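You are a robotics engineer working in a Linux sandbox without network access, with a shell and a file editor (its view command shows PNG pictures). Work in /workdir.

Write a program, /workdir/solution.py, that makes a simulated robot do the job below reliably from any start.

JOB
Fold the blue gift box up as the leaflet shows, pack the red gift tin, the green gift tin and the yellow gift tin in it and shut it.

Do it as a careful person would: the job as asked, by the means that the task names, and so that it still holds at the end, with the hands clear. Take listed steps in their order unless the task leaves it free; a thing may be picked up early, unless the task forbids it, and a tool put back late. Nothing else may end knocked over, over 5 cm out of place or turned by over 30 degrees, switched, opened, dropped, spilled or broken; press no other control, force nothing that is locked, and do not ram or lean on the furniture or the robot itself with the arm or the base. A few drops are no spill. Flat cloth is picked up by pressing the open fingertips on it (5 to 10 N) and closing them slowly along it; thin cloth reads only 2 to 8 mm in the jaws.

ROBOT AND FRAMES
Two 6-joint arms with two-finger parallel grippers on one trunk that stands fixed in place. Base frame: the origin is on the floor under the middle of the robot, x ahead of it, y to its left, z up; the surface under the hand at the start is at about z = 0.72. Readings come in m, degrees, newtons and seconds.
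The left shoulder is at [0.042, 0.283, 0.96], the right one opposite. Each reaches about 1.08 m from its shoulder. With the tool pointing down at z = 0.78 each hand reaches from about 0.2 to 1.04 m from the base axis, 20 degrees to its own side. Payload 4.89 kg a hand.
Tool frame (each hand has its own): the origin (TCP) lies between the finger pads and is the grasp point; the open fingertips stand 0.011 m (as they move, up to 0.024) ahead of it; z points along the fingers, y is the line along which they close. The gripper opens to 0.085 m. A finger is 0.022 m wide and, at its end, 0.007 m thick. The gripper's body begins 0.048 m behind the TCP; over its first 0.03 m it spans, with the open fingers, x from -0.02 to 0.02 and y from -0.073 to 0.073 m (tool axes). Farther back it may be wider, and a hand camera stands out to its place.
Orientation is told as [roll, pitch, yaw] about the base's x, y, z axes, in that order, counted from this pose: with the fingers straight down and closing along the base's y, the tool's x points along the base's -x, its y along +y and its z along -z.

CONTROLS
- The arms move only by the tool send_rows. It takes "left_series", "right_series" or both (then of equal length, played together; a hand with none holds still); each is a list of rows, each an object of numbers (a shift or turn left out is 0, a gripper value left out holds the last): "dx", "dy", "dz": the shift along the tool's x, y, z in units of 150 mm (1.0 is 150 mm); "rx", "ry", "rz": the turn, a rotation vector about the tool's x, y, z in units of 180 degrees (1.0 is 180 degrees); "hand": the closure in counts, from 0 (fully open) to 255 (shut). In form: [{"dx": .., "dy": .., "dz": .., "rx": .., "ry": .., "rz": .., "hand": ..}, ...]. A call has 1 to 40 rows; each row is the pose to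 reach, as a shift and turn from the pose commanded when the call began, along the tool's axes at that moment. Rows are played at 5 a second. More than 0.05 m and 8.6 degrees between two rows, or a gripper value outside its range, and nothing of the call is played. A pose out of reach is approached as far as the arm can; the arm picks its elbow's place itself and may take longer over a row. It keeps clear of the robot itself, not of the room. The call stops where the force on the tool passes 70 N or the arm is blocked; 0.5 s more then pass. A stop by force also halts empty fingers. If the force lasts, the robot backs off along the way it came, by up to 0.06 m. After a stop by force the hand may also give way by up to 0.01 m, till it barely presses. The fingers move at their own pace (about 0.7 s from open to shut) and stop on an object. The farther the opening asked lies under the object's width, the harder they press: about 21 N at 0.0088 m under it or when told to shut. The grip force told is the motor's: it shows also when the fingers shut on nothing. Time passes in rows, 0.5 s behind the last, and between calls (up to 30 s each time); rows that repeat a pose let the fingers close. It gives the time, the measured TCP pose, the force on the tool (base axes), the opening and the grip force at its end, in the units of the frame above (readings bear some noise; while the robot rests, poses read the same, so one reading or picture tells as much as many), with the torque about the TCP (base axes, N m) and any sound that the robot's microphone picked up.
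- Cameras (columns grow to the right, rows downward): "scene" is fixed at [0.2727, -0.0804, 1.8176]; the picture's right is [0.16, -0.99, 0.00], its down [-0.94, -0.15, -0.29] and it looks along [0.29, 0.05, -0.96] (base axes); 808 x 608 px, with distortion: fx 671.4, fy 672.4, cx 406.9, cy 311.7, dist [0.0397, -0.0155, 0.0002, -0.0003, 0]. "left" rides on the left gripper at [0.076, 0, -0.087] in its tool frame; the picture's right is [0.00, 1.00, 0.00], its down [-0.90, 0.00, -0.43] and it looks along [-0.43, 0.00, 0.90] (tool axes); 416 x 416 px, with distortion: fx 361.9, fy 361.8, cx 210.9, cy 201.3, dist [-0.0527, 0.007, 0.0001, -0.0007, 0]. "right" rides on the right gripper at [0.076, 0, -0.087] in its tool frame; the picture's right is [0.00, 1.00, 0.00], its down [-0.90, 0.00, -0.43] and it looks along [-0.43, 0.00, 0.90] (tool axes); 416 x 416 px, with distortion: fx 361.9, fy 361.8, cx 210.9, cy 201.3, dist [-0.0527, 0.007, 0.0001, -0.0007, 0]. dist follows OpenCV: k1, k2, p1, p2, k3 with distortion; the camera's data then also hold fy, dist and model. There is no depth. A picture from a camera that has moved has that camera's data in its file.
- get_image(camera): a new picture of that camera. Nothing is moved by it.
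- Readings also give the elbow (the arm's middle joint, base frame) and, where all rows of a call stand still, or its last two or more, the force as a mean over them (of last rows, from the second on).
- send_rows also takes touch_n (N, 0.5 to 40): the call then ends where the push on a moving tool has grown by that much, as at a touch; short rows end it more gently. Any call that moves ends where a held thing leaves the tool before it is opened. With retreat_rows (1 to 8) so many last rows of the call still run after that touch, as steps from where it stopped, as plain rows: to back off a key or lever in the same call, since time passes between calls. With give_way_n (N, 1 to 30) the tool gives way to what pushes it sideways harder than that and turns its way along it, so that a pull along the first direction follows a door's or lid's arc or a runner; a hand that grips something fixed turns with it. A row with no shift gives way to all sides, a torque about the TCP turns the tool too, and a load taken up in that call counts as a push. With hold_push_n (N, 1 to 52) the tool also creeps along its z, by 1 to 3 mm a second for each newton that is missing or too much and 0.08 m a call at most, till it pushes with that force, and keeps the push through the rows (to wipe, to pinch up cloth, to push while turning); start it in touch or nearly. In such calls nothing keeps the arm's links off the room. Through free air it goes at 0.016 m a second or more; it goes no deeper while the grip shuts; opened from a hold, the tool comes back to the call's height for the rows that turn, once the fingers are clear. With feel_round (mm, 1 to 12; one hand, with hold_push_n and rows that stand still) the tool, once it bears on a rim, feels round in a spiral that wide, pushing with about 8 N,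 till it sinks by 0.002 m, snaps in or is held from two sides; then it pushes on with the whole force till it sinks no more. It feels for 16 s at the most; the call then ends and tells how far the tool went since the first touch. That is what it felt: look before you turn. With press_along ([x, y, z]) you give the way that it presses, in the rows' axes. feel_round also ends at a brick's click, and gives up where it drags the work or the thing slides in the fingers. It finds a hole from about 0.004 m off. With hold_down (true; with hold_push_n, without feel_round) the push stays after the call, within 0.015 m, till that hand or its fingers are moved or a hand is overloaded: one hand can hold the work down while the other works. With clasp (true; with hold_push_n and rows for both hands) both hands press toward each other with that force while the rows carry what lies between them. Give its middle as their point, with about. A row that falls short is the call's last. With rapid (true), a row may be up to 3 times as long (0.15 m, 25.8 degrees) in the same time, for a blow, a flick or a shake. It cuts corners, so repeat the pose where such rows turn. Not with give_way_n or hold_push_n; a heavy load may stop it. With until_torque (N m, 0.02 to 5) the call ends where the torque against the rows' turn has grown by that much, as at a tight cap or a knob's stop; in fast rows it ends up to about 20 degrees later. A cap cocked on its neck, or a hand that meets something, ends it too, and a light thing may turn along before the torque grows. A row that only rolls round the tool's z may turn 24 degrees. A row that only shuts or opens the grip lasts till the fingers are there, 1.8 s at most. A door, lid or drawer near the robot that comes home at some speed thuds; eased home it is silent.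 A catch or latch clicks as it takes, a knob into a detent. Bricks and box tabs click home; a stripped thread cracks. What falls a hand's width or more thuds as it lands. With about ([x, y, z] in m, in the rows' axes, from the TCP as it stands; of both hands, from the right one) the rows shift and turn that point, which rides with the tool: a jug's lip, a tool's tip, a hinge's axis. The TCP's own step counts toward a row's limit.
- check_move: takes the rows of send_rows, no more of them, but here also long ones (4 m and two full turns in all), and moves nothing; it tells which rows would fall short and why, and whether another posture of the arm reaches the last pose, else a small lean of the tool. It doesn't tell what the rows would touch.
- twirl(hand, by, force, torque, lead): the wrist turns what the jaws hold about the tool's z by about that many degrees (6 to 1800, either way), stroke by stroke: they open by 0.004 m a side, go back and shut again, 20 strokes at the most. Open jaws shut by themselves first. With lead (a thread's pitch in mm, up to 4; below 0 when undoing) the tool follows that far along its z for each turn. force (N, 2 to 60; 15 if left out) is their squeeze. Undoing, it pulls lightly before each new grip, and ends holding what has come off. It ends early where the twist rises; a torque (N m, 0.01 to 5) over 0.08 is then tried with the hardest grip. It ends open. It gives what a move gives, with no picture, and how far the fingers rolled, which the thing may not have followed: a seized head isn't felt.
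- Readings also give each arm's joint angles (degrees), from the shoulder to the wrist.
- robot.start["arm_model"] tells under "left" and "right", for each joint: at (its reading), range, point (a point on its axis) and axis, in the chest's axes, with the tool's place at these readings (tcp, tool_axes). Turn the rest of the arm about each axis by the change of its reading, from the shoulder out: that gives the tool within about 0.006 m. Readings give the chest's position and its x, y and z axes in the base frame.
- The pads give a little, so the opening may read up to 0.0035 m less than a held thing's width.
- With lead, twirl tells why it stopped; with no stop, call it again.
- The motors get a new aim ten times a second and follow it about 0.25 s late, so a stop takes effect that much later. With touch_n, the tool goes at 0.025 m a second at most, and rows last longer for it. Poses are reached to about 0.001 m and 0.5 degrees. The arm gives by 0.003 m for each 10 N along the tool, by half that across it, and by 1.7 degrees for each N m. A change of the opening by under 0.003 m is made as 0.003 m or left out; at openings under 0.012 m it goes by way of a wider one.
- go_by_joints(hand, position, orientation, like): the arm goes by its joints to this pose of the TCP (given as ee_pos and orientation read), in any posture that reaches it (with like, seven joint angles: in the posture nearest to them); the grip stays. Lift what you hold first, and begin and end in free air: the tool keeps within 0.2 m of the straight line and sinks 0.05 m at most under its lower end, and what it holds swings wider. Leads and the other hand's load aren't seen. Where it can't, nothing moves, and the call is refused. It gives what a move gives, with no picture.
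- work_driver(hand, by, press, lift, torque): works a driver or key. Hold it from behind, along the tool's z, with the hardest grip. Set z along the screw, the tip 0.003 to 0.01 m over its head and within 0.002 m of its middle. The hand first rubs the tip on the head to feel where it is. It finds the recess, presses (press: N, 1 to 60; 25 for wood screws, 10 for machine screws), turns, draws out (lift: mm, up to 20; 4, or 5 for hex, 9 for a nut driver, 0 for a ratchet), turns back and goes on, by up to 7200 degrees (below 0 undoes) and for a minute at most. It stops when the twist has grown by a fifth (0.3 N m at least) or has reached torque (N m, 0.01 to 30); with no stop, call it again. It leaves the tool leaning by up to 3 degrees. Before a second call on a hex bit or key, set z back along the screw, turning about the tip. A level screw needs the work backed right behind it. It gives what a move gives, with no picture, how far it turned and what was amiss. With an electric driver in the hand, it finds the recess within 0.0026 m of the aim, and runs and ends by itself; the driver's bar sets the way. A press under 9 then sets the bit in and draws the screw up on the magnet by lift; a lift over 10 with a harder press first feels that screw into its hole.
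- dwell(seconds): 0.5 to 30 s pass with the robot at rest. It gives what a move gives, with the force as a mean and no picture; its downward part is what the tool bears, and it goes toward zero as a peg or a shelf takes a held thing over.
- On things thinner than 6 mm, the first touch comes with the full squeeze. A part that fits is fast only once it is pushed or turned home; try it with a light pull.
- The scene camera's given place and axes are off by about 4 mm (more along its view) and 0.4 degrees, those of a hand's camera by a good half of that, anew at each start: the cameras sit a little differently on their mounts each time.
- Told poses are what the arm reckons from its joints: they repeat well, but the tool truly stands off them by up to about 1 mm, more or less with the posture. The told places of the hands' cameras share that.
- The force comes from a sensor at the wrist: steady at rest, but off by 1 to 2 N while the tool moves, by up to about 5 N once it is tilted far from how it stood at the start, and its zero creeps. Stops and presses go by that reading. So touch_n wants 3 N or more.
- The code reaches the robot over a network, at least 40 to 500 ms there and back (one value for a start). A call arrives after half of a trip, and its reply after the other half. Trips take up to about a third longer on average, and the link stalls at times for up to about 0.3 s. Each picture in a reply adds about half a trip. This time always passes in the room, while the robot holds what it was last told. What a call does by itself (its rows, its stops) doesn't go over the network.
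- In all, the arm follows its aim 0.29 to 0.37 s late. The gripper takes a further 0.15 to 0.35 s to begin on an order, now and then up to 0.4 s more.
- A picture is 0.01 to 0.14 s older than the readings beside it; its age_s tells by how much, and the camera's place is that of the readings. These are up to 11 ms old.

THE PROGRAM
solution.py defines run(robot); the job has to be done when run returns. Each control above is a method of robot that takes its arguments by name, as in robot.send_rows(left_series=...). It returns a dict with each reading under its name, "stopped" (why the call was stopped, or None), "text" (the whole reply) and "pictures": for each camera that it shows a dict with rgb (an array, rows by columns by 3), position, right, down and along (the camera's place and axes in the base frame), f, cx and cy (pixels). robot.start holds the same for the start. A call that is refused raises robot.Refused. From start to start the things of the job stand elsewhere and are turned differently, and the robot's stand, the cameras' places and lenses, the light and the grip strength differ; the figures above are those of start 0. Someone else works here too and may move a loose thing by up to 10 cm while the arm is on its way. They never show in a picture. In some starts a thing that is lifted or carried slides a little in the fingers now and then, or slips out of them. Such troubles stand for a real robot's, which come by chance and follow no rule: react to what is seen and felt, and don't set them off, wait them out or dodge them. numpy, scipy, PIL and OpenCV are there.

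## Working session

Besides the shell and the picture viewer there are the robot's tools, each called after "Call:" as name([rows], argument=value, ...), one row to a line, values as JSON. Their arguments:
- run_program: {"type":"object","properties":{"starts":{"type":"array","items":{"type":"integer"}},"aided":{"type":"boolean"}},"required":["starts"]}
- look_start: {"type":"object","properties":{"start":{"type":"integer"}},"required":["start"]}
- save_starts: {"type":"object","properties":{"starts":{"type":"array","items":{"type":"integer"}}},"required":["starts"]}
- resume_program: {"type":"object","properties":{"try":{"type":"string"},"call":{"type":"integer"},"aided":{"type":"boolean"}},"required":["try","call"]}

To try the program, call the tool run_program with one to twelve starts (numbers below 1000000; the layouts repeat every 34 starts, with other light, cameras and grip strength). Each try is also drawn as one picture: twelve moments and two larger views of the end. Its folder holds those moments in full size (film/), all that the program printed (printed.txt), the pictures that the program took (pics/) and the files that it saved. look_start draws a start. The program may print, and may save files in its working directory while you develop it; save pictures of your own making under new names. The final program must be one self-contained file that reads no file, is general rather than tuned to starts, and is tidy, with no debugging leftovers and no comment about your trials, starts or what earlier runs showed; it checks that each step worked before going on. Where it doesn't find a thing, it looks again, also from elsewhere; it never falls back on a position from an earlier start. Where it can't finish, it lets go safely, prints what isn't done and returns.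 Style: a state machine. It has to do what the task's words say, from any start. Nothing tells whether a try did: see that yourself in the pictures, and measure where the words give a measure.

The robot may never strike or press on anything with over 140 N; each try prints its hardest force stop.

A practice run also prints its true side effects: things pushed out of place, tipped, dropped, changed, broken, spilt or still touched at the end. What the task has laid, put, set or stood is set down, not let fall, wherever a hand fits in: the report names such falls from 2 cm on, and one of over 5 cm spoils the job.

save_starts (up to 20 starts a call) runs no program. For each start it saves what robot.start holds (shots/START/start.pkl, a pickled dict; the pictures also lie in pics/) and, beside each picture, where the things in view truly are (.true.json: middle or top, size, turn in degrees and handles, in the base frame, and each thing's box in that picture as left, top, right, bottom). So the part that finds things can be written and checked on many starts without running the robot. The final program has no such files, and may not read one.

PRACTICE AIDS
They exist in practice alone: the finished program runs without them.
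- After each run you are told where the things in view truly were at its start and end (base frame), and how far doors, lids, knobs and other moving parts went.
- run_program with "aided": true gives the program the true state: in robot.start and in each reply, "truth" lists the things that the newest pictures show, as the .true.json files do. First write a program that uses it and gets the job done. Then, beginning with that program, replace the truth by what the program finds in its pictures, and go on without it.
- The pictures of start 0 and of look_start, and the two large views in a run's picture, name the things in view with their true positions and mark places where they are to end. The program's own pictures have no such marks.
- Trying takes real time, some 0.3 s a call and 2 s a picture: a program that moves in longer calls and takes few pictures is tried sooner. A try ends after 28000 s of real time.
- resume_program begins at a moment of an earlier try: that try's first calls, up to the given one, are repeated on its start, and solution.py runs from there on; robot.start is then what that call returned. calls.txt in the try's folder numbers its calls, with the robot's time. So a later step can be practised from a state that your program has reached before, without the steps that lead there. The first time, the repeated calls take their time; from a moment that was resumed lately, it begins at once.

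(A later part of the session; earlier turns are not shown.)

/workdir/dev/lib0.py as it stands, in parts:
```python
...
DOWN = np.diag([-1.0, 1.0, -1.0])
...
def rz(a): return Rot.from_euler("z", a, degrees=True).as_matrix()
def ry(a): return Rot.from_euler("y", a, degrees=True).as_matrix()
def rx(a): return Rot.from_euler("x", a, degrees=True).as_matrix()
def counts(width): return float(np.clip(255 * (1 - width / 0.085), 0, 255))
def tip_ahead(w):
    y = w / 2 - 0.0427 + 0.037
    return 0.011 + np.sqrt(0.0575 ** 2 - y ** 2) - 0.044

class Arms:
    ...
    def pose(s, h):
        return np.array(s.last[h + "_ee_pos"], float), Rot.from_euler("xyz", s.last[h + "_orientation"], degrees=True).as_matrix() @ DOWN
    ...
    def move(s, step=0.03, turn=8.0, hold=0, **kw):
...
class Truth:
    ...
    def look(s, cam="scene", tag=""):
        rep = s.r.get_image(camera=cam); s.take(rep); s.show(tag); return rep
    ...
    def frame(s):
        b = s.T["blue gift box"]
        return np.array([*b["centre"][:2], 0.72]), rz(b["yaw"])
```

Call:
run_program(starts=[31], aided=true)

```text
start 31: the program ran to its end; ended at 34 s after 21 calls; force stops 0; side effects: none; picture: runs/003_start31/film.png
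truly, at the start (base frame, m): blue gift box middle [0.694, 0.019, 0.721], turned -87.0 degrees; red gift tin middle [0.671, -0.384, 0.731], turned 179.0 degrees; blue gift box inside top [0.698, 0.02, 0.722], turned -87.0 degrees; green gift tin middle [0.825, -0.295, 0.731], turned -81.0 degrees; yellow gift tin middle [0.856, 0.404, 0.731], turned 53.0 degrees; blue gift box right front ear middle [0.61, -0.127, 0.721], turned to -0.0 degrees (shut 90.0, open 0.0); blue gift box left inner wall middle [0.685, 0.217, 0.721], turned to 0.0 degrees (shut 90.0, open 0.0); blue gift box right inner wall middle [0.703, -0.179, 0.721], turned to 0.0 degrees (shut 90.0, open 0.0); blue gift box left wall top middle [0.686, 0.189, 0.721], turned to 0.0 degrees (shut 90.0, open 0.0); blue gift box right wall top middle [0.701, -0.151, 0.721], turned to 0.0 degrees (shut 90.0, open 0.0); blue gift box left outer wall middle [0.687, 0.161, 0.721], turned to 0.0 degrees (shut 90.0, open 0.0); blue gift box right outer wall middle [0.7, -0.122, 0.721], turned to 0.0 degrees (shut 90.0, open 0.0); blue gift box left front ear middle [0.597, 0.158, 0.721], turned to -0.0 degrees (shut 90.0, open 0.0); blue gift box left back ear middle [0.778, 0.166, 0.721], turned to 0.0 degrees (shut 90.0, open 0.0); blue gift box front wall middle [0.602, 0.015, 0.721], turned to 0.0 degrees (shut 90.0, open 0.0); blue gift box right back ear middle [0.791, -0.119, 0.721], turned to 0.0 degrees (shut 90.0, open 0.0)
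truly, at the end (base frame, m): blue gift box middle [0.694, 0.019, 0.721], turned -87.0 degrees; red gift tin middle [0.671, -0.384, 0.731], turned 179.0 degrees; blue gift box inside top [0.698, 0.02, 0.722], turned -87.0 degrees; green gift tin middle [0.825, -0.295, 0.731], turned -81.0 degrees; yellow gift tin middle [0.856, 0.404, 0.731], turned 53.0 degrees; blue gift box right front ear middle [0.61, -0.127, 0.721], turned to -0.0 degrees (shut 90.0, open 0.0); blue gift box right outer wall middle [0.7, -0.122, 0.721], turned to 0.0 degrees (shut 90.0, open 0.0); blue gift box right wall top middle [0.701, -0.151, 0.721], turned to 0.0 degrees (shut 90.0, open 0.0); blue gift box right inner wall middle [0.703, -0.179, 0.721], turned to 0.0 degrees (shut 90.0, open 0.0); blue gift box left outer wall middle [0.687, 0.161, 0.721], turned to 0.0 degrees (shut 90.0, open 0.0); blue gift box left front ear middle [0.597, 0.158, 0.721], turned to -0.0 degrees (shut 90.0, open 0.0); blue gift box left wall top middle [0.686, 0.189, 0.721], turned to 0.0 degrees (shut 90.0, open 0.0); blue gift box right back ear middle [0.791, -0.119, 0.721], turned to 0.0 degrees (shut 90.0, open 0.0); blue gift box front wall middle [0.602, 0.015, 0.721], turned to 0.0 degrees (shut 90.0, open 0.0); blue gift box left inner wall middle [0.685, 0.217, 0.721], turned to 0.0 degrees (shut 90.0, open 0.0); blue gift box left back ear middle [0.778, 0.166, 0.721], turned to 0.0 degrees (shut 90.0, open 0.0)
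truly, parts that move: blue gift box right front ear turns from 90 (shut) to 0 (open) degrees: -0 at the start, -0 to -0 on the way, -0 at the end; blue gift box left inner wall turns from 90 (shut) to 0 (open) degrees: 0 at the start, 0 to 0 on the way, 0 at the end; blue gift box right inner wall turns from 90 (shut) to 0 (open) degrees: 0 at the start, 0 to 0 on the way, 0 at the end; blue gift box left wall top turns from 90 (shut) to 0 (open) degrees: 0 at the start, 0 to 0 on the way, 0 at the end; blue gift box right wall top turns from 90 (shut) to 0 (open) degrees: 0 at the start, 0 to 0 on the way, 0 at the end; blue gift box left outer wall turns from 90 (shut) to 0 (open) degrees: 0 at the start, 0 to 0 on the way, 0 at the end; blue gift box right outer wall turns from 90 (shut) to 0 (open) degrees: 0 at the start, 0 to 0 on the way, 0 at the end; blue gift box left front ear turns from 90 (shut) to 0 (open) degrees: -0 at the start, -0 to -0 on the way, -0 at the end
 ([0.694, 0.019, 0.721], -87.0, 0) {}
<class 'list'> ['Refused', 'start']
3.1395153999328613 time: 3.6
left_ee_pos: [0.6496, 0.1204, 0.9306]
left_orientation: [0.2, -65.4, -90.0]
left_force: [1.7, 4.0, 1.6]
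left_torque: [-0.02, 0.19, -0.29]
left_width: 0.0853
left_grip_force: 0.0
left_joint angles: [-5.3, 29.1, 0.0, 106.6, 124.7, 25.1, -102.2]
left_elbow: [0.267, 0.4321, 1.3311]
right_ee_pos: [0.6502, -0.1201, 0.8994]
right_orientation: [0.0, 0.3, 90.1]
right_force: [0.4, 0.4, -0.1]
right_torque: [-0.07, 0.05, 0.0]
right_width: 0.0
right_grip_force: 18.9
right_joint angles: [15.4, 29.0, 0.0, 90.1, 119.0, 90.3, -74.7]
right_elbow: [0.257, -0.3591, 1.332]
left joints allow a turn about the tool's z of: [70.0, -270.0]
right joints allow a turn about the tool's z of: [250.0, -100.0]
chest position: [0.0001, -0.0, 0.96]
chest axes: [[1.0, 0.0, -0.0001], [0.0, 1.0, 0.0], [0.0001, 0.0, 1.0]] [] dict_keys(['stopped', 'text', 'time', 'left_ee_pos', 'left_orientation', 'left_force', 'left_torque', 'left_width', 'left_grip_force', 'left_joint angles', 'left_elbow', 'right_ee_pos', 'right_orientation', 'right_force', 'right_torque', 'right_width', 'right_grip_force', 'right_joint angles', 'right_elbow', "left joints allow a turn about the tool's z of", "right joints allow a turn about the tool's z of", 'chest position', 'chest axes', 'truth', 'pictures'])
0.042
0.0853
0.0
0 0.0853
32 0.0743
64 0.0645
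96 0.0531
128 0.0424
160 0.0323
192 0.0212
224 0.0101
240 0.0044
255 0.0
every row is in reach
34.21016550064087
```

```bash
cd /workdir; ls runs/003_start31 runs/003_start31/pics runs/003_start31/film; cat runs/003_start31/calls.txt | cut -c1-150 | head -8; cat > dev/mont.py <<'EOF'
import sys,cv2,numpy as np
out,cols,sc=sys.argv[1],int(sys.argv[2]),float(sys.argv[3])
ims=[]
for f in sys.argv[4:]:
    im=cv2.imread(f); im=cv2.resize(im,None,fx=sc,fy=sc,interpolation=cv2.INTER_CUBIC if sc>1 else cv2.INTER_AREA)
    cv2.putText(im,f.split('/')[-1][:-4],(4,14),0,0.5,(0,255,255),1); ims.append(im)
H=max(i.shape[0] for i in ims);W=max(i.shape[1] for i in ims)
rows=-(-len(ims)//cols);M=np.zeros((rows*H,cols*W,3),np.uint8)
for k,i in enumerate(ims): M[k//cols*H:k//cols*H+i.shape[0],k%cols*W:k%cols*W+i.shape[1]]=i
cv2.imwrite(out,M)
EOF
python3 dev/mont.py v/a.png 3 1.5 $(ls runs/003_start31/pics/*left.png | tail -4) $(ls runs/003_start31/pics/*right.png | tail -1)
```

```text
runs/003_start31:
calls.txt
film
film.png
pics
printed.txt
solution.py

runs/003_start31/film:
00_0s.png
01_6s.png
02_6s.png
03_13s.png
04_19s.png
05_19s.png
06_25s.png
07_25s.png
08_31s.png
09_34s.png
10_34s.png
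11_34s.png

runs/003_start31/pics:
000_left.json
000_left.png
000_right.json
000_right.png
000_scene.json
000_scene.png
002_left.json
002_left.png
005_left.json
005_left.png
007_left.json
007_left.png
010_left.json
010_left.png
024_right.json
024_right.png
025_scene.json
025_scene.png
1 3.6 s send_rows
2 3.8 s get_image
3 6.2 s send_rows
4 6.4 s get_image
5 8.7 s send_rows
6 8.9 s get_image
7 12.9 s send_rows
8 13.1 s get_image
```

View /workdir/v/a.png

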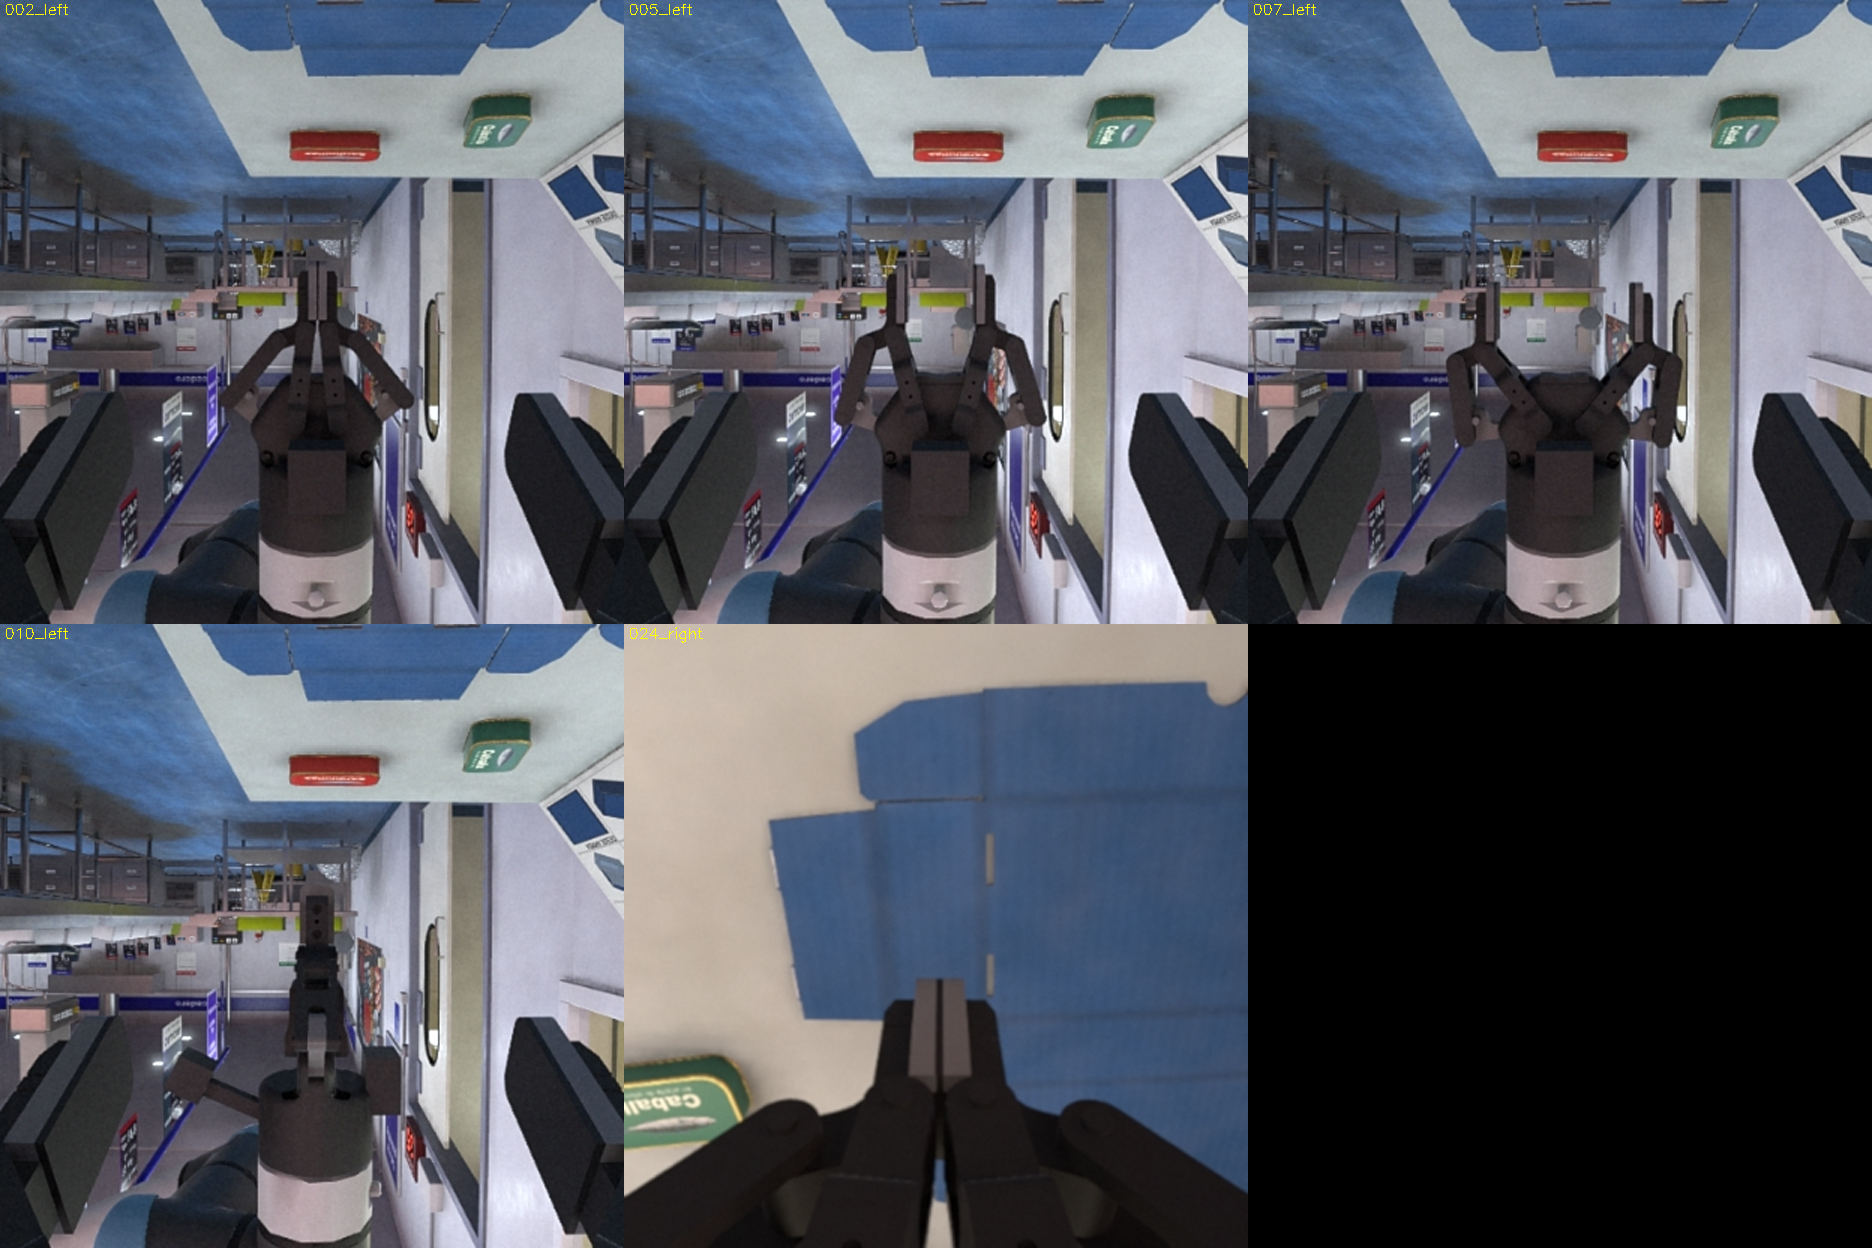

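```bash
cd /workdir/dev && cat > e2.py <<'EOF'
def run(robot):
    A = Arms(robot); T = Truth(robot)
    c, B = T.frame()
    B = rz(-86.7)
    def P(u, v, z): return c + B @ (np.array([u, v, z]) / 1000)
    RB = B @ rz(90) @ DOWN      # tool x to the front, y along u
    def tip(u, v, z, R=RB, w=0.0): return (P(u, v, z) - R[:, 2] * tip_ahead(w), R, counts(w))
    def loc(h, w=0.0):
        p, R = A.pose(h); return (B.T @ (p + R[:, 2] * tip_ahead(w) - c) * 1000).round(1)
    def F(h): return (B.T @ np.array(A.last[h + "_force"])).round(1)
    RH = B @ ry(30) @ B.T @ RB
    A.move(left=[tip(-40, -140, 60)], right=[tip(70, 0, 60, RH)], step=0.045)
    A.move(left=[tip(-40, -140, 12)], right=[tip(70, 0, 14, RH)])
    A.move(right=[tip(70, 0, -5, RH)], touch_n=15, step=0.003)
    print("hold", loc("right"), F("right"))
    A.move(left=[tip(-40, -140, -5)], touch_n=4, step=0.002)
    print("table", loc("left"), F("left"))
    for z in (1, 0.5, 0, -0.5, -1):
        A.move(left=[tip(-40, -140, z)], hold=2); print(z, loc("left"), F("left"))
    A.move(left=[tip(-40, -133, 0.3)], hold=2)
    for v in (-130, -129, -128, -127, -126):
        A.move(left=[tip(-40, v, 0.3)], hold=2); print(v, loc("left"), F("left"), F("right"))
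        if F("left")[1] < -4: break
    r = -(v + 11) - 66.1
    def arc(a): return tip(-40, -66.1 - 11 - r * np.cos(np.radians(a)), 0.3 + r * np.sin(np.radians(a)))
    A.move(left=[arc(a) for a in range(2, 21, 2)]); T.look(tag="20"); print(F("left"))
    A.move(left=[arc(a) for a in range(22, 41, 2)]); T.look(tag="40"); print(F("left"))
    A.move(left=[tip(-40, -66.1 - 11 - 20, 30)], step=0.004); T.look(tag="60"); print(F("left"))
    A.move(left=[tip(-40, -66.1 - 11 - 1, 40)], step=0.004, hold=3); T.look(tag="90"); print(F("left"))
    A.move(left=[tip(-40, -66.1 - 11 - 50, 35)], step=0.01, hold=3); T.look(tag="released"); print(F("left"))
    robot.dwell(seconds=10); T.look(tag="10s")
    A.move(left=[tip(-40, -66.1 - 11 - 10, 35), tip(-40, -66.1 - 11 +20, 35)], step=0.005, hold=3); T.look(tag="120"); print(F("left"))
    A.move(left=[tip(-40, -66.1 - 11 - 50, 35)], step=0.01, hold=3); T.look(tag="released"); print(F("left"))
    A.move(left=[tip(-40, -66.1 - 11 - 10, 35), tip(-40, -66.1 - 11 +20, 35), tip(-40, -66.1 - 11 +32, 22)], step=0.005, hold=3); T.look(tag="145"); print(F("left"))
    A.move(left=[tip(-40, -66.1 - 11 +20, 35), tip(-40, -66.1 - 11 - 50, 35)], step=0.01, hold=3); T.look(tag="released"); print(F("left"))
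    robot.dwell(seconds=20); T.look(tag="20s")
EOF
cat lib0.py e2.py > ../solution.py
```

```text
(no output)
```

Call:
run_program(starts=[31], aided=true)

```text
start 31: the program ran to its end; ended at 87 s after 37 calls; force stops 0; side effects: tin gift is still touched; picture: runs/004_start31/film.png
truly, at the start (base frame, m): blue gift box middle [0.694, 0.019, 0.721], turned -87.0 degrees; red gift tin middle [0.671, -0.384, 0.731], turned 179.0 degrees; blue gift box inside top [0.698, 0.02, 0.722], turned -87.0 degrees; green gift tin middle [0.825, -0.295, 0.731], turned -81.0 degrees; yellow gift tin middle [0.856, 0.404, 0.731], turned 53.0 degrees; blue gift box right front ear middle [0.61, -0.127, 0.721], turned to -0.0 degrees (shut 90.0, open 0.0); blue gift box left inner wall middle [0.685, 0.217, 0.721], turned to 0.0 degrees (shut 90.0, open 0.0); blue gift box right inner wall middle [0.703, -0.179, 0.721], turned to 0.0 degrees (shut 90.0, open 0.0); blue gift box left wall top middle [0.686, 0.189, 0.721], turned to 0.0 degrees (shut 90.0, open 0.0); blue gift box right wall top middle [0.701, -0.151, 0.721], turned to 0.0 degrees (shut 90.0, open 0.0); blue gift box left outer wall middle [0.687, 0.161, 0.721], turned to 0.0 degrees (shut 90.0, open 0.0); blue gift box right outer wall middle [0.7, -0.122, 0.721], turned to 0.0 degrees (shut 90.0, open 0.0); blue gift box left front ear middle [0.597, 0.158, 0.721], turned to -0.0 degrees (shut 90.0, open 0.0); blue gift box left back ear middle [0.778, 0.166, 0.721], turned to 0.0 degrees (shut 90.0, open 0.0); blue gift box front wall middle [0.602, 0.015, 0.721], turned to 0.0 degrees (shut 90.0, open 0.0); blue gift box right back ear middle [0.791, -0.119, 0.721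], turned to 0.0 degrees (shut 90.0, open 0.0)
truly, at the end (base frame, m): blue gift box middle [0.696, 0.019, 0.721], turned -88.0 degrees; red gift tin middle [0.671, -0.384, 0.731], turned 179.0 degrees; blue gift box inside top [0.7, 0.019, 0.722], turned -88.0 degrees; green gift tin middle [0.825, -0.295, 0.731], turned -81.0 degrees; yellow gift tin middle [0.856, 0.404, 0.731], turned 53.0 degrees; blue gift box right outer wall middle [0.701, -0.123, 0.721], turned to 0.0 degrees (shut 90.0, open 0.0); blue gift box front wall middle [0.604, 0.016, 0.721], turned to 0.0 degrees (shut 90.0, open 0.0); blue gift box right front ear middle [0.611, -0.127, 0.721], turned to 0.0 degrees (shut 90.0, open 0.0); blue gift box right back ear middle [0.792, -0.12, 0.721], turned to 0.0 degrees (shut 90.0, open 0.0); blue gift box right inner wall middle [0.703, -0.179, 0.721], turned to -0.0 degrees (shut 90.0, open 0.0); blue gift box back wall middle [0.788, 0.022, 0.721], turned to -0.0 degrees (shut 90.0, open 0.0); blue gift box left front ear middle [0.6, 0.158, 0.721], turned to -0.0 degrees (shut 90.0, open 0.0); blue gift box left outer wall middle [0.691, 0.161, 0.721], turned to -0.0 degrees (shut 90.0, open 0.0); blue gift box right lid wing middle [0.887, -0.101, 0.721], turned to 0.0 degrees (shut 90.0, open 0.0); blue gift box left wall top middle [0.69, 0.189, 0.721], turned to -0.0 degrees (shut 90.0, open 0.0); blue gift box lid middle [0.879, 0.026, 0.721], turned to 0.0 degrees (shut 90.0, open 0.0)
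truly, parts that move: blue gift box right front ear turns from 90 (shut) to 0 (open) degrees: -0 at the start, -0 to -0 on the way, 0 at the end; blue gift box left inner wall turns from 90 (shut) to 0 (open) degrees: 0 at the start, 0 to 0 on the way, -0 at the end; blue gift box right inner wall turns from 90 (shut) to 0 (open) degrees: 0 at the start, 0 to 0 on the way, -0 at the end; blue gift box left wall top turns from 90 (shut) to 0 (open) degrees: 0 at the start, 0 to 0 on the way, -0 at the end; blue gift box right wall top turns from 90 (shut) to 0 (open) degrees: 0 at the start, 0 to 0 on the way, -0 at the end; blue gift box left outer wall turns from 90 (shut) to 0 (open) degrees: 0 at the start, 0 to 0 on the way, -0 at the end; blue gift box right outer wall turns from 90 (shut) to 0 (open) degrees: 0 at the start, 0 to 0 on the way, 0 at the end; blue gift box left front ear turns from 90 (shut) to 0 (open) degrees: -0 at the start, -0 to -0 on the way, -0 at the end
  stopped: stopped in row 7 (right hand): the force on the tool changed by as much as was asked; the commanded pose now lies on the row's line, as far along as the tool got
hold [70.  -0.2  3. ] [ 0.  -1.   2.4]
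  stopped: stopped in row 9 (left hand): the force on the tool changed by as much as was asked; the commanded pose now lies on the row's line, as far along as the tool got
table [ -39.7 -140.2   -0.2] [-0.3 -0.3  0.9]
1 [ -39.7 -140.3    0.9] [-0.3 -0.4  0. ]
0.5 [ -39.7 -140.3    0.8] [-0.2 -0.4  0. ]
0 [ -40.2 -139.7   -0.4] [-0.2 -0.6 -0.4]
-0.5 [ -40.2 -139.7   -0.4] [-0.1 -0.5 -0.3]
-1 [ -40.2 -139.7   -0.5] [-0.4 -0.7  2. ]
-130 [-4.050e+01 -1.295e+02  1.000e-01] [ 0.1  0.3 -0.5] [ 0.6 -0.7  0.2]
-129 [-4.010e+01 -1.285e+02  1.000e-01] [-0.  -0.4  0.2] [ 0.5 -0.5  0.1]
-128 [-4.000e+01 -1.285e+02  1.000e-01] [-0.2 -0.4  0.1] [ 0.4 -0.4  0.3]
-127 [-4.030e+01 -1.274e+02  1.000e-01] [-0.3 -0.7  0. ] [ 0.6 -0.3  0.1]
-126 [-4.020e+01 -1.263e+02 -1.000e-01] [-0.4 -1.4  0.2] [ 0.7 -0.3  0.5]
20 ([0.696, 0.019, 0.721], -88.0, 0) {}
[-0.7 -1.1 -0.6]
40 ([0.696, 0.019, 0.721], -88.0, 0) {}
[-0.6 -0.9 -0.1]
60 ([0.696, 0.019, 0.721], -88.0, 0) {}
[-0.3 -1.1  0.4]
90 ([0.696, 0.019, 0.721], -88.0, 0) {}
[ 0.1 -0.8 -0.3]
released ([0.696, 0.019, 0.721], -88.0, 0) {}
[ 0.1 -0.4 -0.3]
10s ([0.696, 0.019, 0.721], -88.0, 0) {}
120 ([0.696, 0.019, 0.721], -88.0, 0) {}
[-0.6 -0.7 -0.5]
released ([0.696, 0.019, 0.721], -88.0, 0) {}
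[-0.2 -0.1 -0.1]
145 ([0.696, 0.019, 0.721], -88.0, 0) {}
[ 0.3 -0.6  0.3]
released ([0.696, 0.019, 0.721], -88.0, 0) {}
[0.  0.2 0.1]
20s ([0.696, 0.019, 0.721], -88.0, 0) {}
```

```bash
cd /workdir/dev && python3 - <<'EOF'
s=open('e2.py').read()
s=s.replace('''    A.move(right=[tip(70, 0, -5, RH)], touch_n=15, step=0.003)
''','''    A.move(right=[tip(70, 0, 4, RH)], step=0.003)
    A.move(right=[tip(70, 0, -2, RH)], step=0.002, hold=2)
''')
s=s.replace('''    A.move(left=[tip(-40, -140, -5)], touch_n=4, step=0.002)
    print("table", loc("left"), F("left"))
    for z in (1, 0.5, 0, -0.5, -1):
        A.move(left=[tip(-40, -140, z)], hold=2); print(z, loc("left"), F("left"))
''','')
s=s.replace("(-130, -129, -128, -127, -126)","(-129, -128, -127, -126, -125, -124)").replace("0.3","0.0").replace("def run(robot):","def run(robot):\n    np.set_printoptions(suppress=True)")
open('e2.py','w').write(s)
EOF
cat lib0.py e2.py > ../solution.py
```

```text
(no output)
```

Call:
run_program(starts=[31], aided=true)

```text
start 31: the program ran to its end; ended at 80 s after 33 calls; force stops 0; side effects: tin gift is still touched; picture: runs/005_start31/film.png
truly, at the start (base frame, m): blue gift box middle [0.694, 0.019, 0.721], turned -87.0 degrees; red gift tin middle [0.671, -0.384, 0.731], turned 179.0 degrees; blue gift box inside top [0.698, 0.02, 0.722], turned -87.0 degrees; green gift tin middle [0.825, -0.295, 0.731], turned -81.0 degrees; yellow gift tin middle [0.856, 0.404, 0.731], turned 53.0 degrees; blue gift box right front ear middle [0.61, -0.127, 0.721], turned to -0.0 degrees (shut 90.0, open 0.0); blue gift box left inner wall middle [0.685, 0.217, 0.721], turned to 0.0 degrees (shut 90.0, open 0.0); blue gift box right inner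 wall middle [0.703, -0.179, 0.721], turned to 0.0 degrees (shut 90.0, open 0.0); blue gift box left wall top middle [0.686, 0.189, 0.721], turned to 0.0 degrees (shut 90.0, open 0.0); blue gift box right wall top middle [0.701, -0.151, 0.721], turned to 0.0 degrees (shut 90.0, open 0.0); blue gift box left outer wall middle [0.687, 0.161, 0.721], turned to 0.0 degrees (shut 90.0, open 0.0); blue gift box right outer wall middle [0.7, -0.122, 0.721], turned to 0.0 degrees (shut 90.0, open 0.0); blue gift box left front ear middle [0.597, 0.158, 0.721], turned to -0.0 degrees (shut 90.0, open 0.0); blue gift box left back ear middle [0.778, 0.166, 0.721], turned to 0.0 degrees (shut 90.0, open 0.0); blue gift box front wall middle [0.602, 0.015, 0.721], turned to 0.0 degrees (shut 90.0, open 0.0); blue gift box right back ear middle [0.791, -0.119, 0.721], turned to 0.0 degrees (shut 90.0, open 0.0)
truly, at the end (base frame, m): blue gift box middle [0.697, 0.019, 0.721], turned -89.0 degrees; red gift tin middle [0.671, -0.384, 0.731], turned 179.0 degrees; blue gift box inside top [0.701, 0.019, 0.722], turned -89.0 degrees; green gift tin middle [0.825, -0.295, 0.731], turned -81.0 degrees; yellow gift tin middle [0.856, 0.404, 0.731], turned 53.0 degrees; blue gift box right outer wall middle [0.7, -0.123, 0.721], turned to 0.0 degrees (shut 90.0, open 0.0); blue gift box front wall middle [0.605, 0.017, 0.722], turned to 1.2 degrees (shut 90.0, open 0.0); blue gift box right back ear middle [0.791, -0.121, 0.721], turned to 0.0 degrees (shut 90.0, open 0.0); blue gift box right front ear middle [0.61, -0.126, 0.722], turned to -0.0 degrees (shut 90.0, open 0.0); blue gift box right inner wall middle [0.702, -0.179, 0.721], turned to -0.0 degrees (shut 90.0, open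 0.0); blue gift box back wall middle [0.789, 0.021, 0.721], turned to -0.0 degrees (shut 90.0, open 0.0); blue gift box left front ear middle [0.603, 0.16, 0.722], turned to 0.0 degrees (shut 90.0, open 0.0); blue gift box left outer wall middle [0.694, 0.161, 0.721], turned to -0.0 degrees (shut 90.0, open 0.0); blue gift box right lid wing middle [0.886, -0.103, 0.721], turned to 0.0 degrees (shut 90.0, open 0.0); blue gift box left wall top middle [0.693, 0.189, 0.721], turned to 0.0 degrees (shut 90.0, open 0.0); blue gift box lid middle [0.88, 0.023, 0.721], turned to -0.0 degrees (shut 90.0, open 0.0)
truly, parts that move: blue gift box right front ear turns from 90 (shut) to 0 (open) degrees: -0 at the start, -0 to -0 on the way, -0 at the end; blue gift box left inner wall turns from 90 (shut) to 0 (open) degrees: 0 at the start, 0 to 0 on the way, -0 at the end; blue gift box right inner wall turns from 90 (shut) to 0 (open) degrees: 0 at the start, 0 to 0 on the way, -0 at the end; blue gift box left wall top turns from 90 (shut) to 0 (open) degrees: 0 at the start, 0 to 0 on the way, 0 at the end; blue gift box right wall top turns from 90 (shut) to 0 (open) degrees: 0 at the start, 0 to 0 on the way, -0 at the end; blue gift box left outer wall turns from 90 (shut) to 0 (open) degrees: 0 at the start, 0 to 0 on the way, -0 at the end; blue gift box right outer wall turns from 90 (shut) to 0 (open) degrees: 0 at the start, 0 to 0 on the way, 0 at the end; blue gift box left front ear turns from 90 (shut) to 0 (open) degrees: -0 at the start, -0 to -0 on the way, 0 at the end
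hold [70.1 -0.1  2.1] [ 0.7 -3.5  9.7]
-129 [ -40.2 -129.5    0.2] [-0.4 -0.3  0.1] [ 0.6 -3.2 10.1]
-128 [ -39.8 -128.5    0.1] [-0.7 -1.  -0.1] [ 0.2 -3.   9.2]
-127 [ -40.4 -127.8    0.4] [-0.4 -1.4 -0.2] [ 0.6 -2.2  9. ]
-126 [ -39.9 -127.1    0.7] [-0.4 -2.7 -0.3] [ 0.7 -1.   8.6]
-125 [ -39.9 -125.5    0.6] [-0.1 -3.1  0. ] [1.1 0.1 8.5]
-124 [ -40.3 -125.     0.2] [ 0.3 -2.8  0.6] [1.2 0.2 8.8]
20 ([0.697, 0.019, 0.721], -89.0, 0) {'fw': 1.2}
[-0.1 -0.4 -0.9]
40 ([0.697, 0.019, 0.721], -89.0, 0) {'fw': 1.2}
[-0.2 -0.9 -0.5]
60 ([0.697, 0.019, 0.721], -89.0, 0) {'fw': 1.2}
[-0.3 -0.7 -0.6]
90 ([0.697, 0.019, 0.721], -89.0, 0) {'fw': 1.2}
[-0.2 -0.8 -0.4]
released ([0.697, 0.019, 0.721], -89.0, 0) {'fw': 1.2}
[-0.3 -0.9  0.3]
10s ([0.697, 0.019, 0.721], -89.0, 0) {'fw': 1.2}
120 ([0.697, 0.019, 0.721], -89.0, 0) {'fw': 1.2}
[-0.  -0.6 -0.3]
released ([0.697, 0.019, 0.721], -89.0, 0) {'fw': 1.2}
[-0.5  0.1  0.1]
145 ([0.697, 0.019, 0.721], -89.0, 0) {'fw': 1.2}
[0.1 0.2 0. ]
released ([0.697, 0.019, 0.721], -89.0, 0) {'fw': 1.2}
[-0.3 -0.1 -0.1]
20s ([0.697, 0.019, 0.721], -89.0, 0) {'fw': 1.2}
```

```bash
cd /workdir/dev && python3 - <<'EOF'
s=open('e2.py').read()
s=s.replace("RH = B @ ry(30) @ B.T @ RB","RH = B @ ry(35) @ rz(90) @ B.T @ RB")
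s=s.replace("tip(70, 0, 60, RH)","tip(40, 5, 60, RH, 0.085)").replace("tip(70, 0, 14, RH)","tip(40, 5, 20, RH, 0.085)")
s=s.replace("tip(70, 0, 4, RH)","tip(40, 5, 9, RH, 0.085)").replace("tip(70, 0, -2, RH)","tip(40, 5, -1, RH, 0.085)").replace('loc("right")','loc("right", 0.085)')
s=s.replace("tip(-40,","tip(-28,")
s=s.replace("< -4:","< -5:")
s=s.replace('''    A.move(left=[arc(a) for a in range(2, 21, 2)]); T.look(tag="20"); print(F("left"))
''','''    A.move(left=[arc(a) for a in range(1, 6, 1)]); T.look(tag="5"); print(loc("left"), F("left"))
    A.move(left=[arc(a) for a in range(6, 21, 2)]); T.look(tag="20"); print(loc("left"), F("left"))
    if T.T["blue gift box right front ear"]["centre"][2] < 0.724: return
''')
open('e2.py','w').write(s)
EOF
cat lib0.py e2.py > ../solution.py
```

```text
(no output)
```

Call:
run_program(starts=[31], aided=true)

```text
start 31: the program ran to its end; ended at 22 s after 14 calls; force stops 0; side effects: tin gift is still touched; picture: runs/006_start31/film.png
truly, at the start (base frame, m): blue gift box middle [0.694, 0.019, 0.721], turned -87.0 degrees; red gift tin middle [0.671, -0.384, 0.731], turned 179.0 degrees; blue gift box inside top [0.698, 0.02, 0.722], turned -87.0 degrees; green gift tin middle [0.825, -0.295, 0.731], turned -81.0 degrees; yellow gift tin middle [0.856, 0.404, 0.731], turned 53.0 degrees; blue gift box right front ear middle [0.61, -0.127, 0.721], turned to -0.0 degrees (shut 90.0, open 0.0); blue gift box left inner wall middle [0.685, 0.217, 0.721], turned to 0.0 degrees (shut 90.0, open 0.0); blue gift box right inner wall middle [0.703, -0.179, 0.721], turned to 0.0 degrees (shut 90.0, open 0.0); blue gift box left wall top middle [0.686, 0.189, 0.721], turned to 0.0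 degrees (shut 90.0, open 0.0); blue gift box right wall top middle [0.701, -0.151, 0.721], turned to 0.0 degrees (shut 90.0, open 0.0); blue gift box left outer wall middle [0.687, 0.161, 0.721], turned to 0.0 degrees (shut 90.0, open 0.0); blue gift box right outer wall middle [0.7, -0.122, 0.721], turned to 0.0 degrees (shut 90.0, open 0.0); blue gift box left front ear middle [0.597, 0.158, 0.721], turned to -0.0 degrees (shut 90.0, open 0.0); blue gift box left back ear middle [0.778, 0.166, 0.721], turned to 0.0 degrees (shut 90.0, open 0.0); blue gift box front wall middle [0.602, 0.015, 0.721], turned to 0.0 degrees (shut 90.0, open 0.0); blue gift box right back ear middle [0.791, -0.119, 0.721], turned to 0.0 degrees (shut 90.0, open 0.0)
truly, at the end (base frame, m): blue gift box middle [0.696, 0.019, 0.721], turned -88.0 degrees; red gift tin middle [0.671, -0.384, 0.731], turned 179.0 degrees; blue gift box inside top [0.7, 0.019, 0.722], turned -88.0 degrees; green gift tin middle [0.825, -0.295, 0.731], turned -81.0 degrees; yellow gift tin middle [0.856, 0.404, 0.731], turned 53.0 degrees; blue gift box front wall middle [0.604, 0.016, 0.722], turned to 1.2 degrees (shut 90.0, open 0.0); blue gift box right outer wall middle [0.701, -0.123, 0.721], turned to 0.0 degrees (shut 90.0, open 0.0); blue gift box back wall middle [0.788, 0.022, 0.721], turned to 0.0 degrees (shut 90.0, open 0.0); blue gift box left front ear middle [0.6, 0.158, 0.722], turned to 0.0 degrees (shut 90.0, open 0.0); blue gift box right back ear middle [0.792, -0.12, 0.721], turned to 0.0 degrees (shut 90.0, open 0.0); blue gift box right front ear middle [0.611, -0.127, 0.722], turned to 0.0 degrees (shut 90.0, open 0.0); blue gift box right inner wall middle [0.703, -0.179,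 0.721], turned to -0.0 degrees (shut 90.0, open 0.0); blue gift box left outer wall middle [0.691, 0.161, 0.721], turned to 0.0 degrees (shut 90.0, open 0.0); blue gift box lid middle [0.879, 0.026, 0.721], turned to -0.0 degrees (shut 90.0, open 0.0); blue gift box left wall top middle [0.69, 0.189, 0.721], turned to 0.0 degrees (shut 90.0, open 0.0); blue gift box right lid wing middle [0.887, -0.101, 0.721], turned to 0.0 degrees (shut 90.0, open 0.0)
truly, parts that move: blue gift box right front ear turns from 90 (shut) to 0 (open) degrees: -0 at the start, -0 to -0 on the way, 0 at the end; blue gift box left inner wall turns from 90 (shut) to 0 (open) degrees: 0 at the start, 0 to 0 on the way, 0 at the end; blue gift box right inner wall turns from 90 (shut) to 0 (open) degrees: 0 at the start, 0 to 0 on the way, -0 at the end; blue gift box left wall top turns from 90 (shut) to 0 (open) degrees: 0 at the start, 0 to 0 on the way, 0 at the end; blue gift box right wall top turns from 90 (shut) to 0 (open) degrees: 0 at the start, 0 to 0 on the way, -0 at the end; blue gift box left outer wall turns from 90 (shut) to 0 (open) degrees: 0 at the start, 0 to 0 on the way, 0 at the end; blue gift box right outer wall turns from 90 (shut) to 0 (open) degrees: 0 at the start, 0 to 0 on the way, 0 at the end; blue gift box left front ear turns from 90 (shut) to 0 (open) degrees: -0 at the start, -0 to -0 on the way, 0 at the end
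hold [40.   5.3  6.8] [ 0.6 -5.5 17.7]
-129 [ -28.1 -130.     0.6] [-0.6 -0.8 -0.2] [ 0.7 -5.1 17.5]
-128 [ -28.  -128.8    0.3] [-1.  -0.9 -0.4] [ 0.4 -4.6 17.4]
-127 [ -28.  -128.2    0.8] [-0.8 -3.1 -0.5] [ 1.  -3.3 17.4]
-126 [ -28.1 -127.2    0.1] [-0.3 -4.5 -0.1] [ 0.9 -1.2 16.7]
-125 [ -28.1 -126.9    0.1] [-0.6 -5.9  0. ] [ 1.3 -0.6 16.3]
5 ([0.696, 0.019, 0.721], -88.0, 0) {'fw': 1.2}
[ -28.2 -124.5    4.8] [-0.  -0.4  0. ]
20 ([0.696, 0.019, 0.721], -88.0, 0) {'fw': 1.2}
[ -28.1 -122.3   16.9] [-0.7 -0.5 -0.3]
```

```bash
cd /workdir/dev && cat >> lib0.py <<'EOF'

np.set_printoptions(suppress=True, linewidth=200)
class Box:
    def __init__(s, A, c, yaw): s.A = A; s.c = np.array(c); s.B = rz(yaw)
    def P(s, u, v, z): return s.c + s.B @ (np.array([u, v, z]) / 1000)
    def R(s, spin=0, tu=0, tv=0):
        """spin 0: camera to the front, jaws along u. tu: hand leans to +u; tv: hand leans to +v"""
        return s.B @ ry(tu) @ rx(-tv) @ rz(90 + spin) @ DOWN
    def tip(s, u, v, z, R, w=0.0): return (s.P(u, v, z) - R[:, 2] * tip_ahead(w / 1000), R, counts(w / 1000))
    def loc(s, h):
        p, R = s.A.pose(h); return (s.B.T @ (p + R[:, 2] * tip_ahead(s.A.last[h + "_width"]) - s.c) * 1000).round(1)
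    def F(s, h): return (s.B.T @ np.array(s.A.last[h + "_force"])).round(1)
EOF
cat > e3.py <<'EOF'
def run(robot):
    A = Arms(robot); T = Truth(robot)
    X = Box(A, T.frame()[0], -86.7); tip = X.tip; loc = X.loc; F = X.F
    RH = X.R(90, 35); RL = X.R(0, 0, 5)
    A.move(left=[tip(-28, -140, 60, RL)], right=[tip(40, 5, 60, RH, 85)], step=0.045)
    A.move(left=[tip(-28, -140, 12, RL)], right=[tip(40, 5, 15, RH, 85)])
    A.move(right=[tip(40, 5, -3, RH, 85)], step=0.004, hold=2)
    print("hold", loc("right"), F("right"))
    A.move(left=[tip(-28, -133, -0.3, RL)], hold=2, step=0.004); print(loc("left"), F("left"))
    for v in (-129, -128, -127, -126, -125, -124, -123):
        A.move(left=[tip(-28, v, -0.3, RL)], hold=2); print(v, loc("left"), F("left"), F("right"))
        if F("left")[1] < -7: break
    r = -(v + 11) - 66.1
    def arc(a): return tip(-28, -66.1 - 11 - r * np.cos(np.radians(a)), -0.3 + r * np.sin(np.radians(a)), RL)
    for a in (1, 2, 3, 4, 6, 8, 12, 16, 20):
        A.move(left=[arc(a)], hold=2); T.look("left", f"{a} {loc('left')} {F('left')}")
EOF
cat lib0.py e3.py > ../solution.py
```

```text
(no output)
```

Call:
run_program(starts=[31], aided=true)

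```text
start 31: the program ran to its end; ended at 31 s after 26 calls; force stops 0; side effects: tin gift is still touched; picture: runs/007_start31/film.png
truly, at the start (base frame, m): blue gift box middle [0.694, 0.019, 0.721], turned -87.0 degrees; red gift tin middle [0.671, -0.384, 0.731], turned 179.0 degrees; blue gift box inside top [0.698, 0.02, 0.722], turned -87.0 degrees; green gift tin middle [0.825, -0.295, 0.731], turned -81.0 degrees; yellow gift tin middle [0.856, 0.404, 0.731], turned 53.0 degrees; blue gift box right front ear middle [0.61, -0.127, 0.721], turned to -0.0 degrees (shut 90.0, open 0.0); blue gift box left inner wall middle [0.685, 0.217, 0.721], turned to 0.0 degrees (shut 90.0, open 0.0); blue gift box right inner wall middle [0.703, -0.179, 0.721], turned to 0.0 degrees (shut 90.0, open 0.0); blue gift box left wall top middle [0.686, 0.189, 0.721], turned to 0.0 degrees (shut 90.0, open 0.0); blue gift box right wall top middle [0.701, -0.151, 0.721], turned to 0.0 degrees (shut 90.0, open 0.0); blue gift box left outer wall middle [0.687, 0.161, 0.721], turned to 0.0 degrees (shut 90.0, open 0.0); blue gift box right outer wall middle [0.7, -0.122, 0.721], turned to 0.0 degrees (shut 90.0, open 0.0); blue gift box left front ear middle [0.597, 0.158, 0.721], turned to -0.0 degrees (shut 90.0, open 0.0); blue gift box left back ear middle [0.778, 0.166, 0.721], turned to 0.0 degrees (shut 90.0, open 0.0); blue gift box front wall middle [0.602, 0.015, 0.721], turned to 0.0 degrees (shut 90.0, open 0.0); blue gift box right back ear middle [0.791, -0.119, 0.721], turned to 0.0 degrees (shut 90.0, open 0.0)
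truly, at the end (base frame, m): blue gift box middle [0.695, 0.019, 0.721], turned -88.0 degrees; red gift tin middle [0.671, -0.384, 0.731], turned 179.0 degrees; blue gift box inside top [0.699, 0.019, 0.722], turned -88.0 degrees; green gift tin middle [0.825, -0.295, 0.731], turned -81.0 degrees; yellow gift tin middle [0.856, 0.404, 0.731], turned 53.0 degrees; blue gift box front wall middle [0.604, 0.016, 0.721], turned to 0.2 degrees (shut 90.0, open 0.0); blue gift box right outer wall middle [0.701, -0.123, 0.721], turned to 0.0 degrees (shut 90.0, open 0.0); blue gift box back wall middle [0.787, 0.023, 0.721], turned to 0.0 degrees (shut 90.0, open 0.0); blue gift box left front ear middle [0.599, 0.158, 0.721], turned to 0.0 degrees (shut 90.0, open 0.0); blue gift box right back ear middle [0.791, -0.12, 0.721], turned to 0.0 degrees (shut 90.0, open 0.0); blue gift box right front ear middle [0.61, -0.127, 0.721], turned to 0.0 degrees (shut 90.0, open 0.0); blue gift box right inner wall middle [0.703, -0.179, 0.721], turned to -0.0 degrees (shut 90.0, open 0.0); blue gift box left outer wall middle [0.69, 0.161, 0.721], turned to 0.0 degrees (shut 90.0, open 0.0); blue gift box lid middle [0.878, 0.026, 0.721], turned to -0.0 degrees (shut 90.0, open 0.0); blue gift box left wall top middle [0.689, 0.189, 0.721], turned to -0.0 degrees (shut 90.0, open 0.0); blue gift box right lid wing middle [0.886, -0.101, 0.721], turned to 0.0 degrees (shut 90.0, open 0.0)
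truly, parts that move: blue gift box right front ear turns from 90 (shut) to 0 (open) degrees: -0 at the start, -0 to -0 on the way, 0 at the end; blue gift box left inner wall turns from 90 (shut) to 0 (open) degrees: 0 at the start, 0 to 0 on the way, 0 at the end; blue gift box right inner wall turns from 90 (shut) to 0 (open) degrees: 0 at the start, 0 to 0 on the way, -0 at the end; blue gift box left wall top turns from 90 (shut) to 0 (open) degrees: 0 at the start, 0 to 0 on the way, -0 at the end; blue gift box right wall top turns from 90 (shut) to 0 (open) degrees: 0 at the start, 0 to 0 on the way, -0 at the end; blue gift box left outer wall turns from 90 (shut) to 0 (open) degrees: 0 at the start, 0 to 0 on the way, 0 at the end; blue gift box right outer wall turns from 90 (shut) to 0 (open) degrees: 0 at the start, 0 to 0 on the way, 0 at the end; blue gift box left front ear turns from 90 (shut) to 0 (open) degrees: -0 at the start, -0 to -0 on the way, 0 at the end
hold [39.8  5.5  6.9] [ 0.3 -6.4 22.3]
[ -28.5 -133.1    0.6] [ 0.9 -1.5  1.9]
-129 [ -28.2 -129.4    0.8] [ 0.6 -2.9  4.2] [ 0.6 -5.8 21.8]
-128 [ -28.2 -128.7    0.7] [-0.9 -2.8  2.2] [ 0.3 -5.7 21.7]
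-127 [ -28.3 -128.3    0.6] [-0.1 -5.5  2.7] [ 0.6 -4.5 21.5]
-126 [ -28.3 -128.2    0.6] [-0.5 -7.7  5.3] [ 0.6 -4.  21.3]
1 [ -28.2 -128.1    0.6] [-0.5 -6.9  2.9] ([0.694, 0.019, 0.721], -88.0, 0) {}
2 [ -28.6 -127.4    0.9] [ 0.1 -4.5  0.5] ([0.695, 0.019, 0.721], -88.0, 0) {}
3 [ -28.5 -127.3    1.5] [-0.1 -5.1 -0.4] ([0.695, 0.019, 0.721], -88.0, 0) {'fw': 0.6}
4 [ -28.6 -127.2    2. ] [-1.1 -3.7 -0.4] ([0.695, 0.019, 0.721], -88.0, 0) {'fw': 1.3}
6 [ -28.5 -127.1    4.3] [-0.9 -3.6 -1.3] ([0.695, 0.019, 0.721], -88.0, 0) {'fw': 3.5}
8 [ -28.5 -127.     5.3] [-0.1 -5.4 -1.4] ([0.695, 0.019, 0.721], -88.0, 0) {'fw': 4.8}
12 [ -28.6 -124.5    9.7] [-0.7 -0.8 -0.7] ([0.695, 0.019, 0.721], -88.0, 0) {}
16 [ -28.1 -123.8   13.2] [-0.3 -0.8 -0.6] ([0.695, 0.019, 0.721], -88.0, 0) {}
20 [ -28.1 -122.8   16.2] [-0.6 -0.6 -0.1] ([0.695, 0.019, 0.721], -88.0, 0) {}
```

```bash
cd /workdir/dev && cat > cam.py <<'EOF'
import numpy as np, cv2, pickle, json
def project(pic, P):
    d = np.asarray(P, float) - pic["position"]
    z = np.maximum(d @ pic["along"], 1e-3); x = d @ pic["right"] / z; y = d @ pic["down"] / z
    k1, k2, p1, p2, k3 = pic["dist"]; r2 = np.minimum(x * x + y * y, 1.5)
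    g = 1 + r2 * (k1 + r2 * (k2 + r2 * k3))
    return np.stack([pic["f"] * (x * g + 2 * p1 * x * y + p2 * (r2 + 2 * x * x)) + pic["cx"], pic["fy"] * (y * g + p1 * (r2 + 2 * y * y) + 2 * p2 * x * y) + pic["cy"]], -1)
def ortho(pic, o, ex, ey, nx, ny):
    j, i = np.meshgrid(np.arange(nx), np.arange(ny))
    P = np.array(o) + j[..., None] * np.array(ex) + i[..., None] * np.array(ey)
    uv = project(pic, P).astype(np.float32)
    return cv2.remap(pic["rgb"], uv[..., 0], uv[..., 1], cv2.INTER_CUBIC)
def start(s): return pickle.load(open(f"/workdir/shots/{s}/start.pkl", "rb"))
def truth(s):
    T = {}
    for c in ["left", "right", "scene"]:
        for t in json.load(open(f"/workdir/shots/{s}/pics/000_{c}.true.json"))["things"]: T[t["name"]] = t
    return T
def loadpic(path):
    d = json.load(open(path[:-4] + ".json"))
    d = {k: (np.array(v, float) if isinstance(v, list) else v) for k, v in d.items()}
    d["rgb"] = cv2.imread(path)[..., ::-1].copy(); return d
EOF
python3 - <<'EOF'
from cam import *
ims=[]
for s in [0,1,2,3,5,8,13,16,22,29,31,32]:
    im=ortho(start(s)['pictures']['scene'],[1.45,0.9,0.72],[0,-0.004,0],[-0.004,0,0],450,300)
    for x in (0.5,0.7,0.9,1.1): cv2.line(im,(0,int((1.45-x)/0.004)),(449,int((1.45-x)/0.004)),(255,255,0),1); cv2.putText(im,str(x),(0,int((1.45-x)/0.004)),0,0.4,(255,255,0))
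    cv2.line(im,(225,0),(225,299),(255,255,0),1)
    cv2.putText(im,str(s),(5,25),0,0.9,(255,255,0),2); ims.append(im)
cv2.imwrite('../v/a.png',np.vstack([np.hstack(ims[i*4:i*4+4]) for i in range(3)])[...,::-1])
EOF
```

```text
(no output)
```

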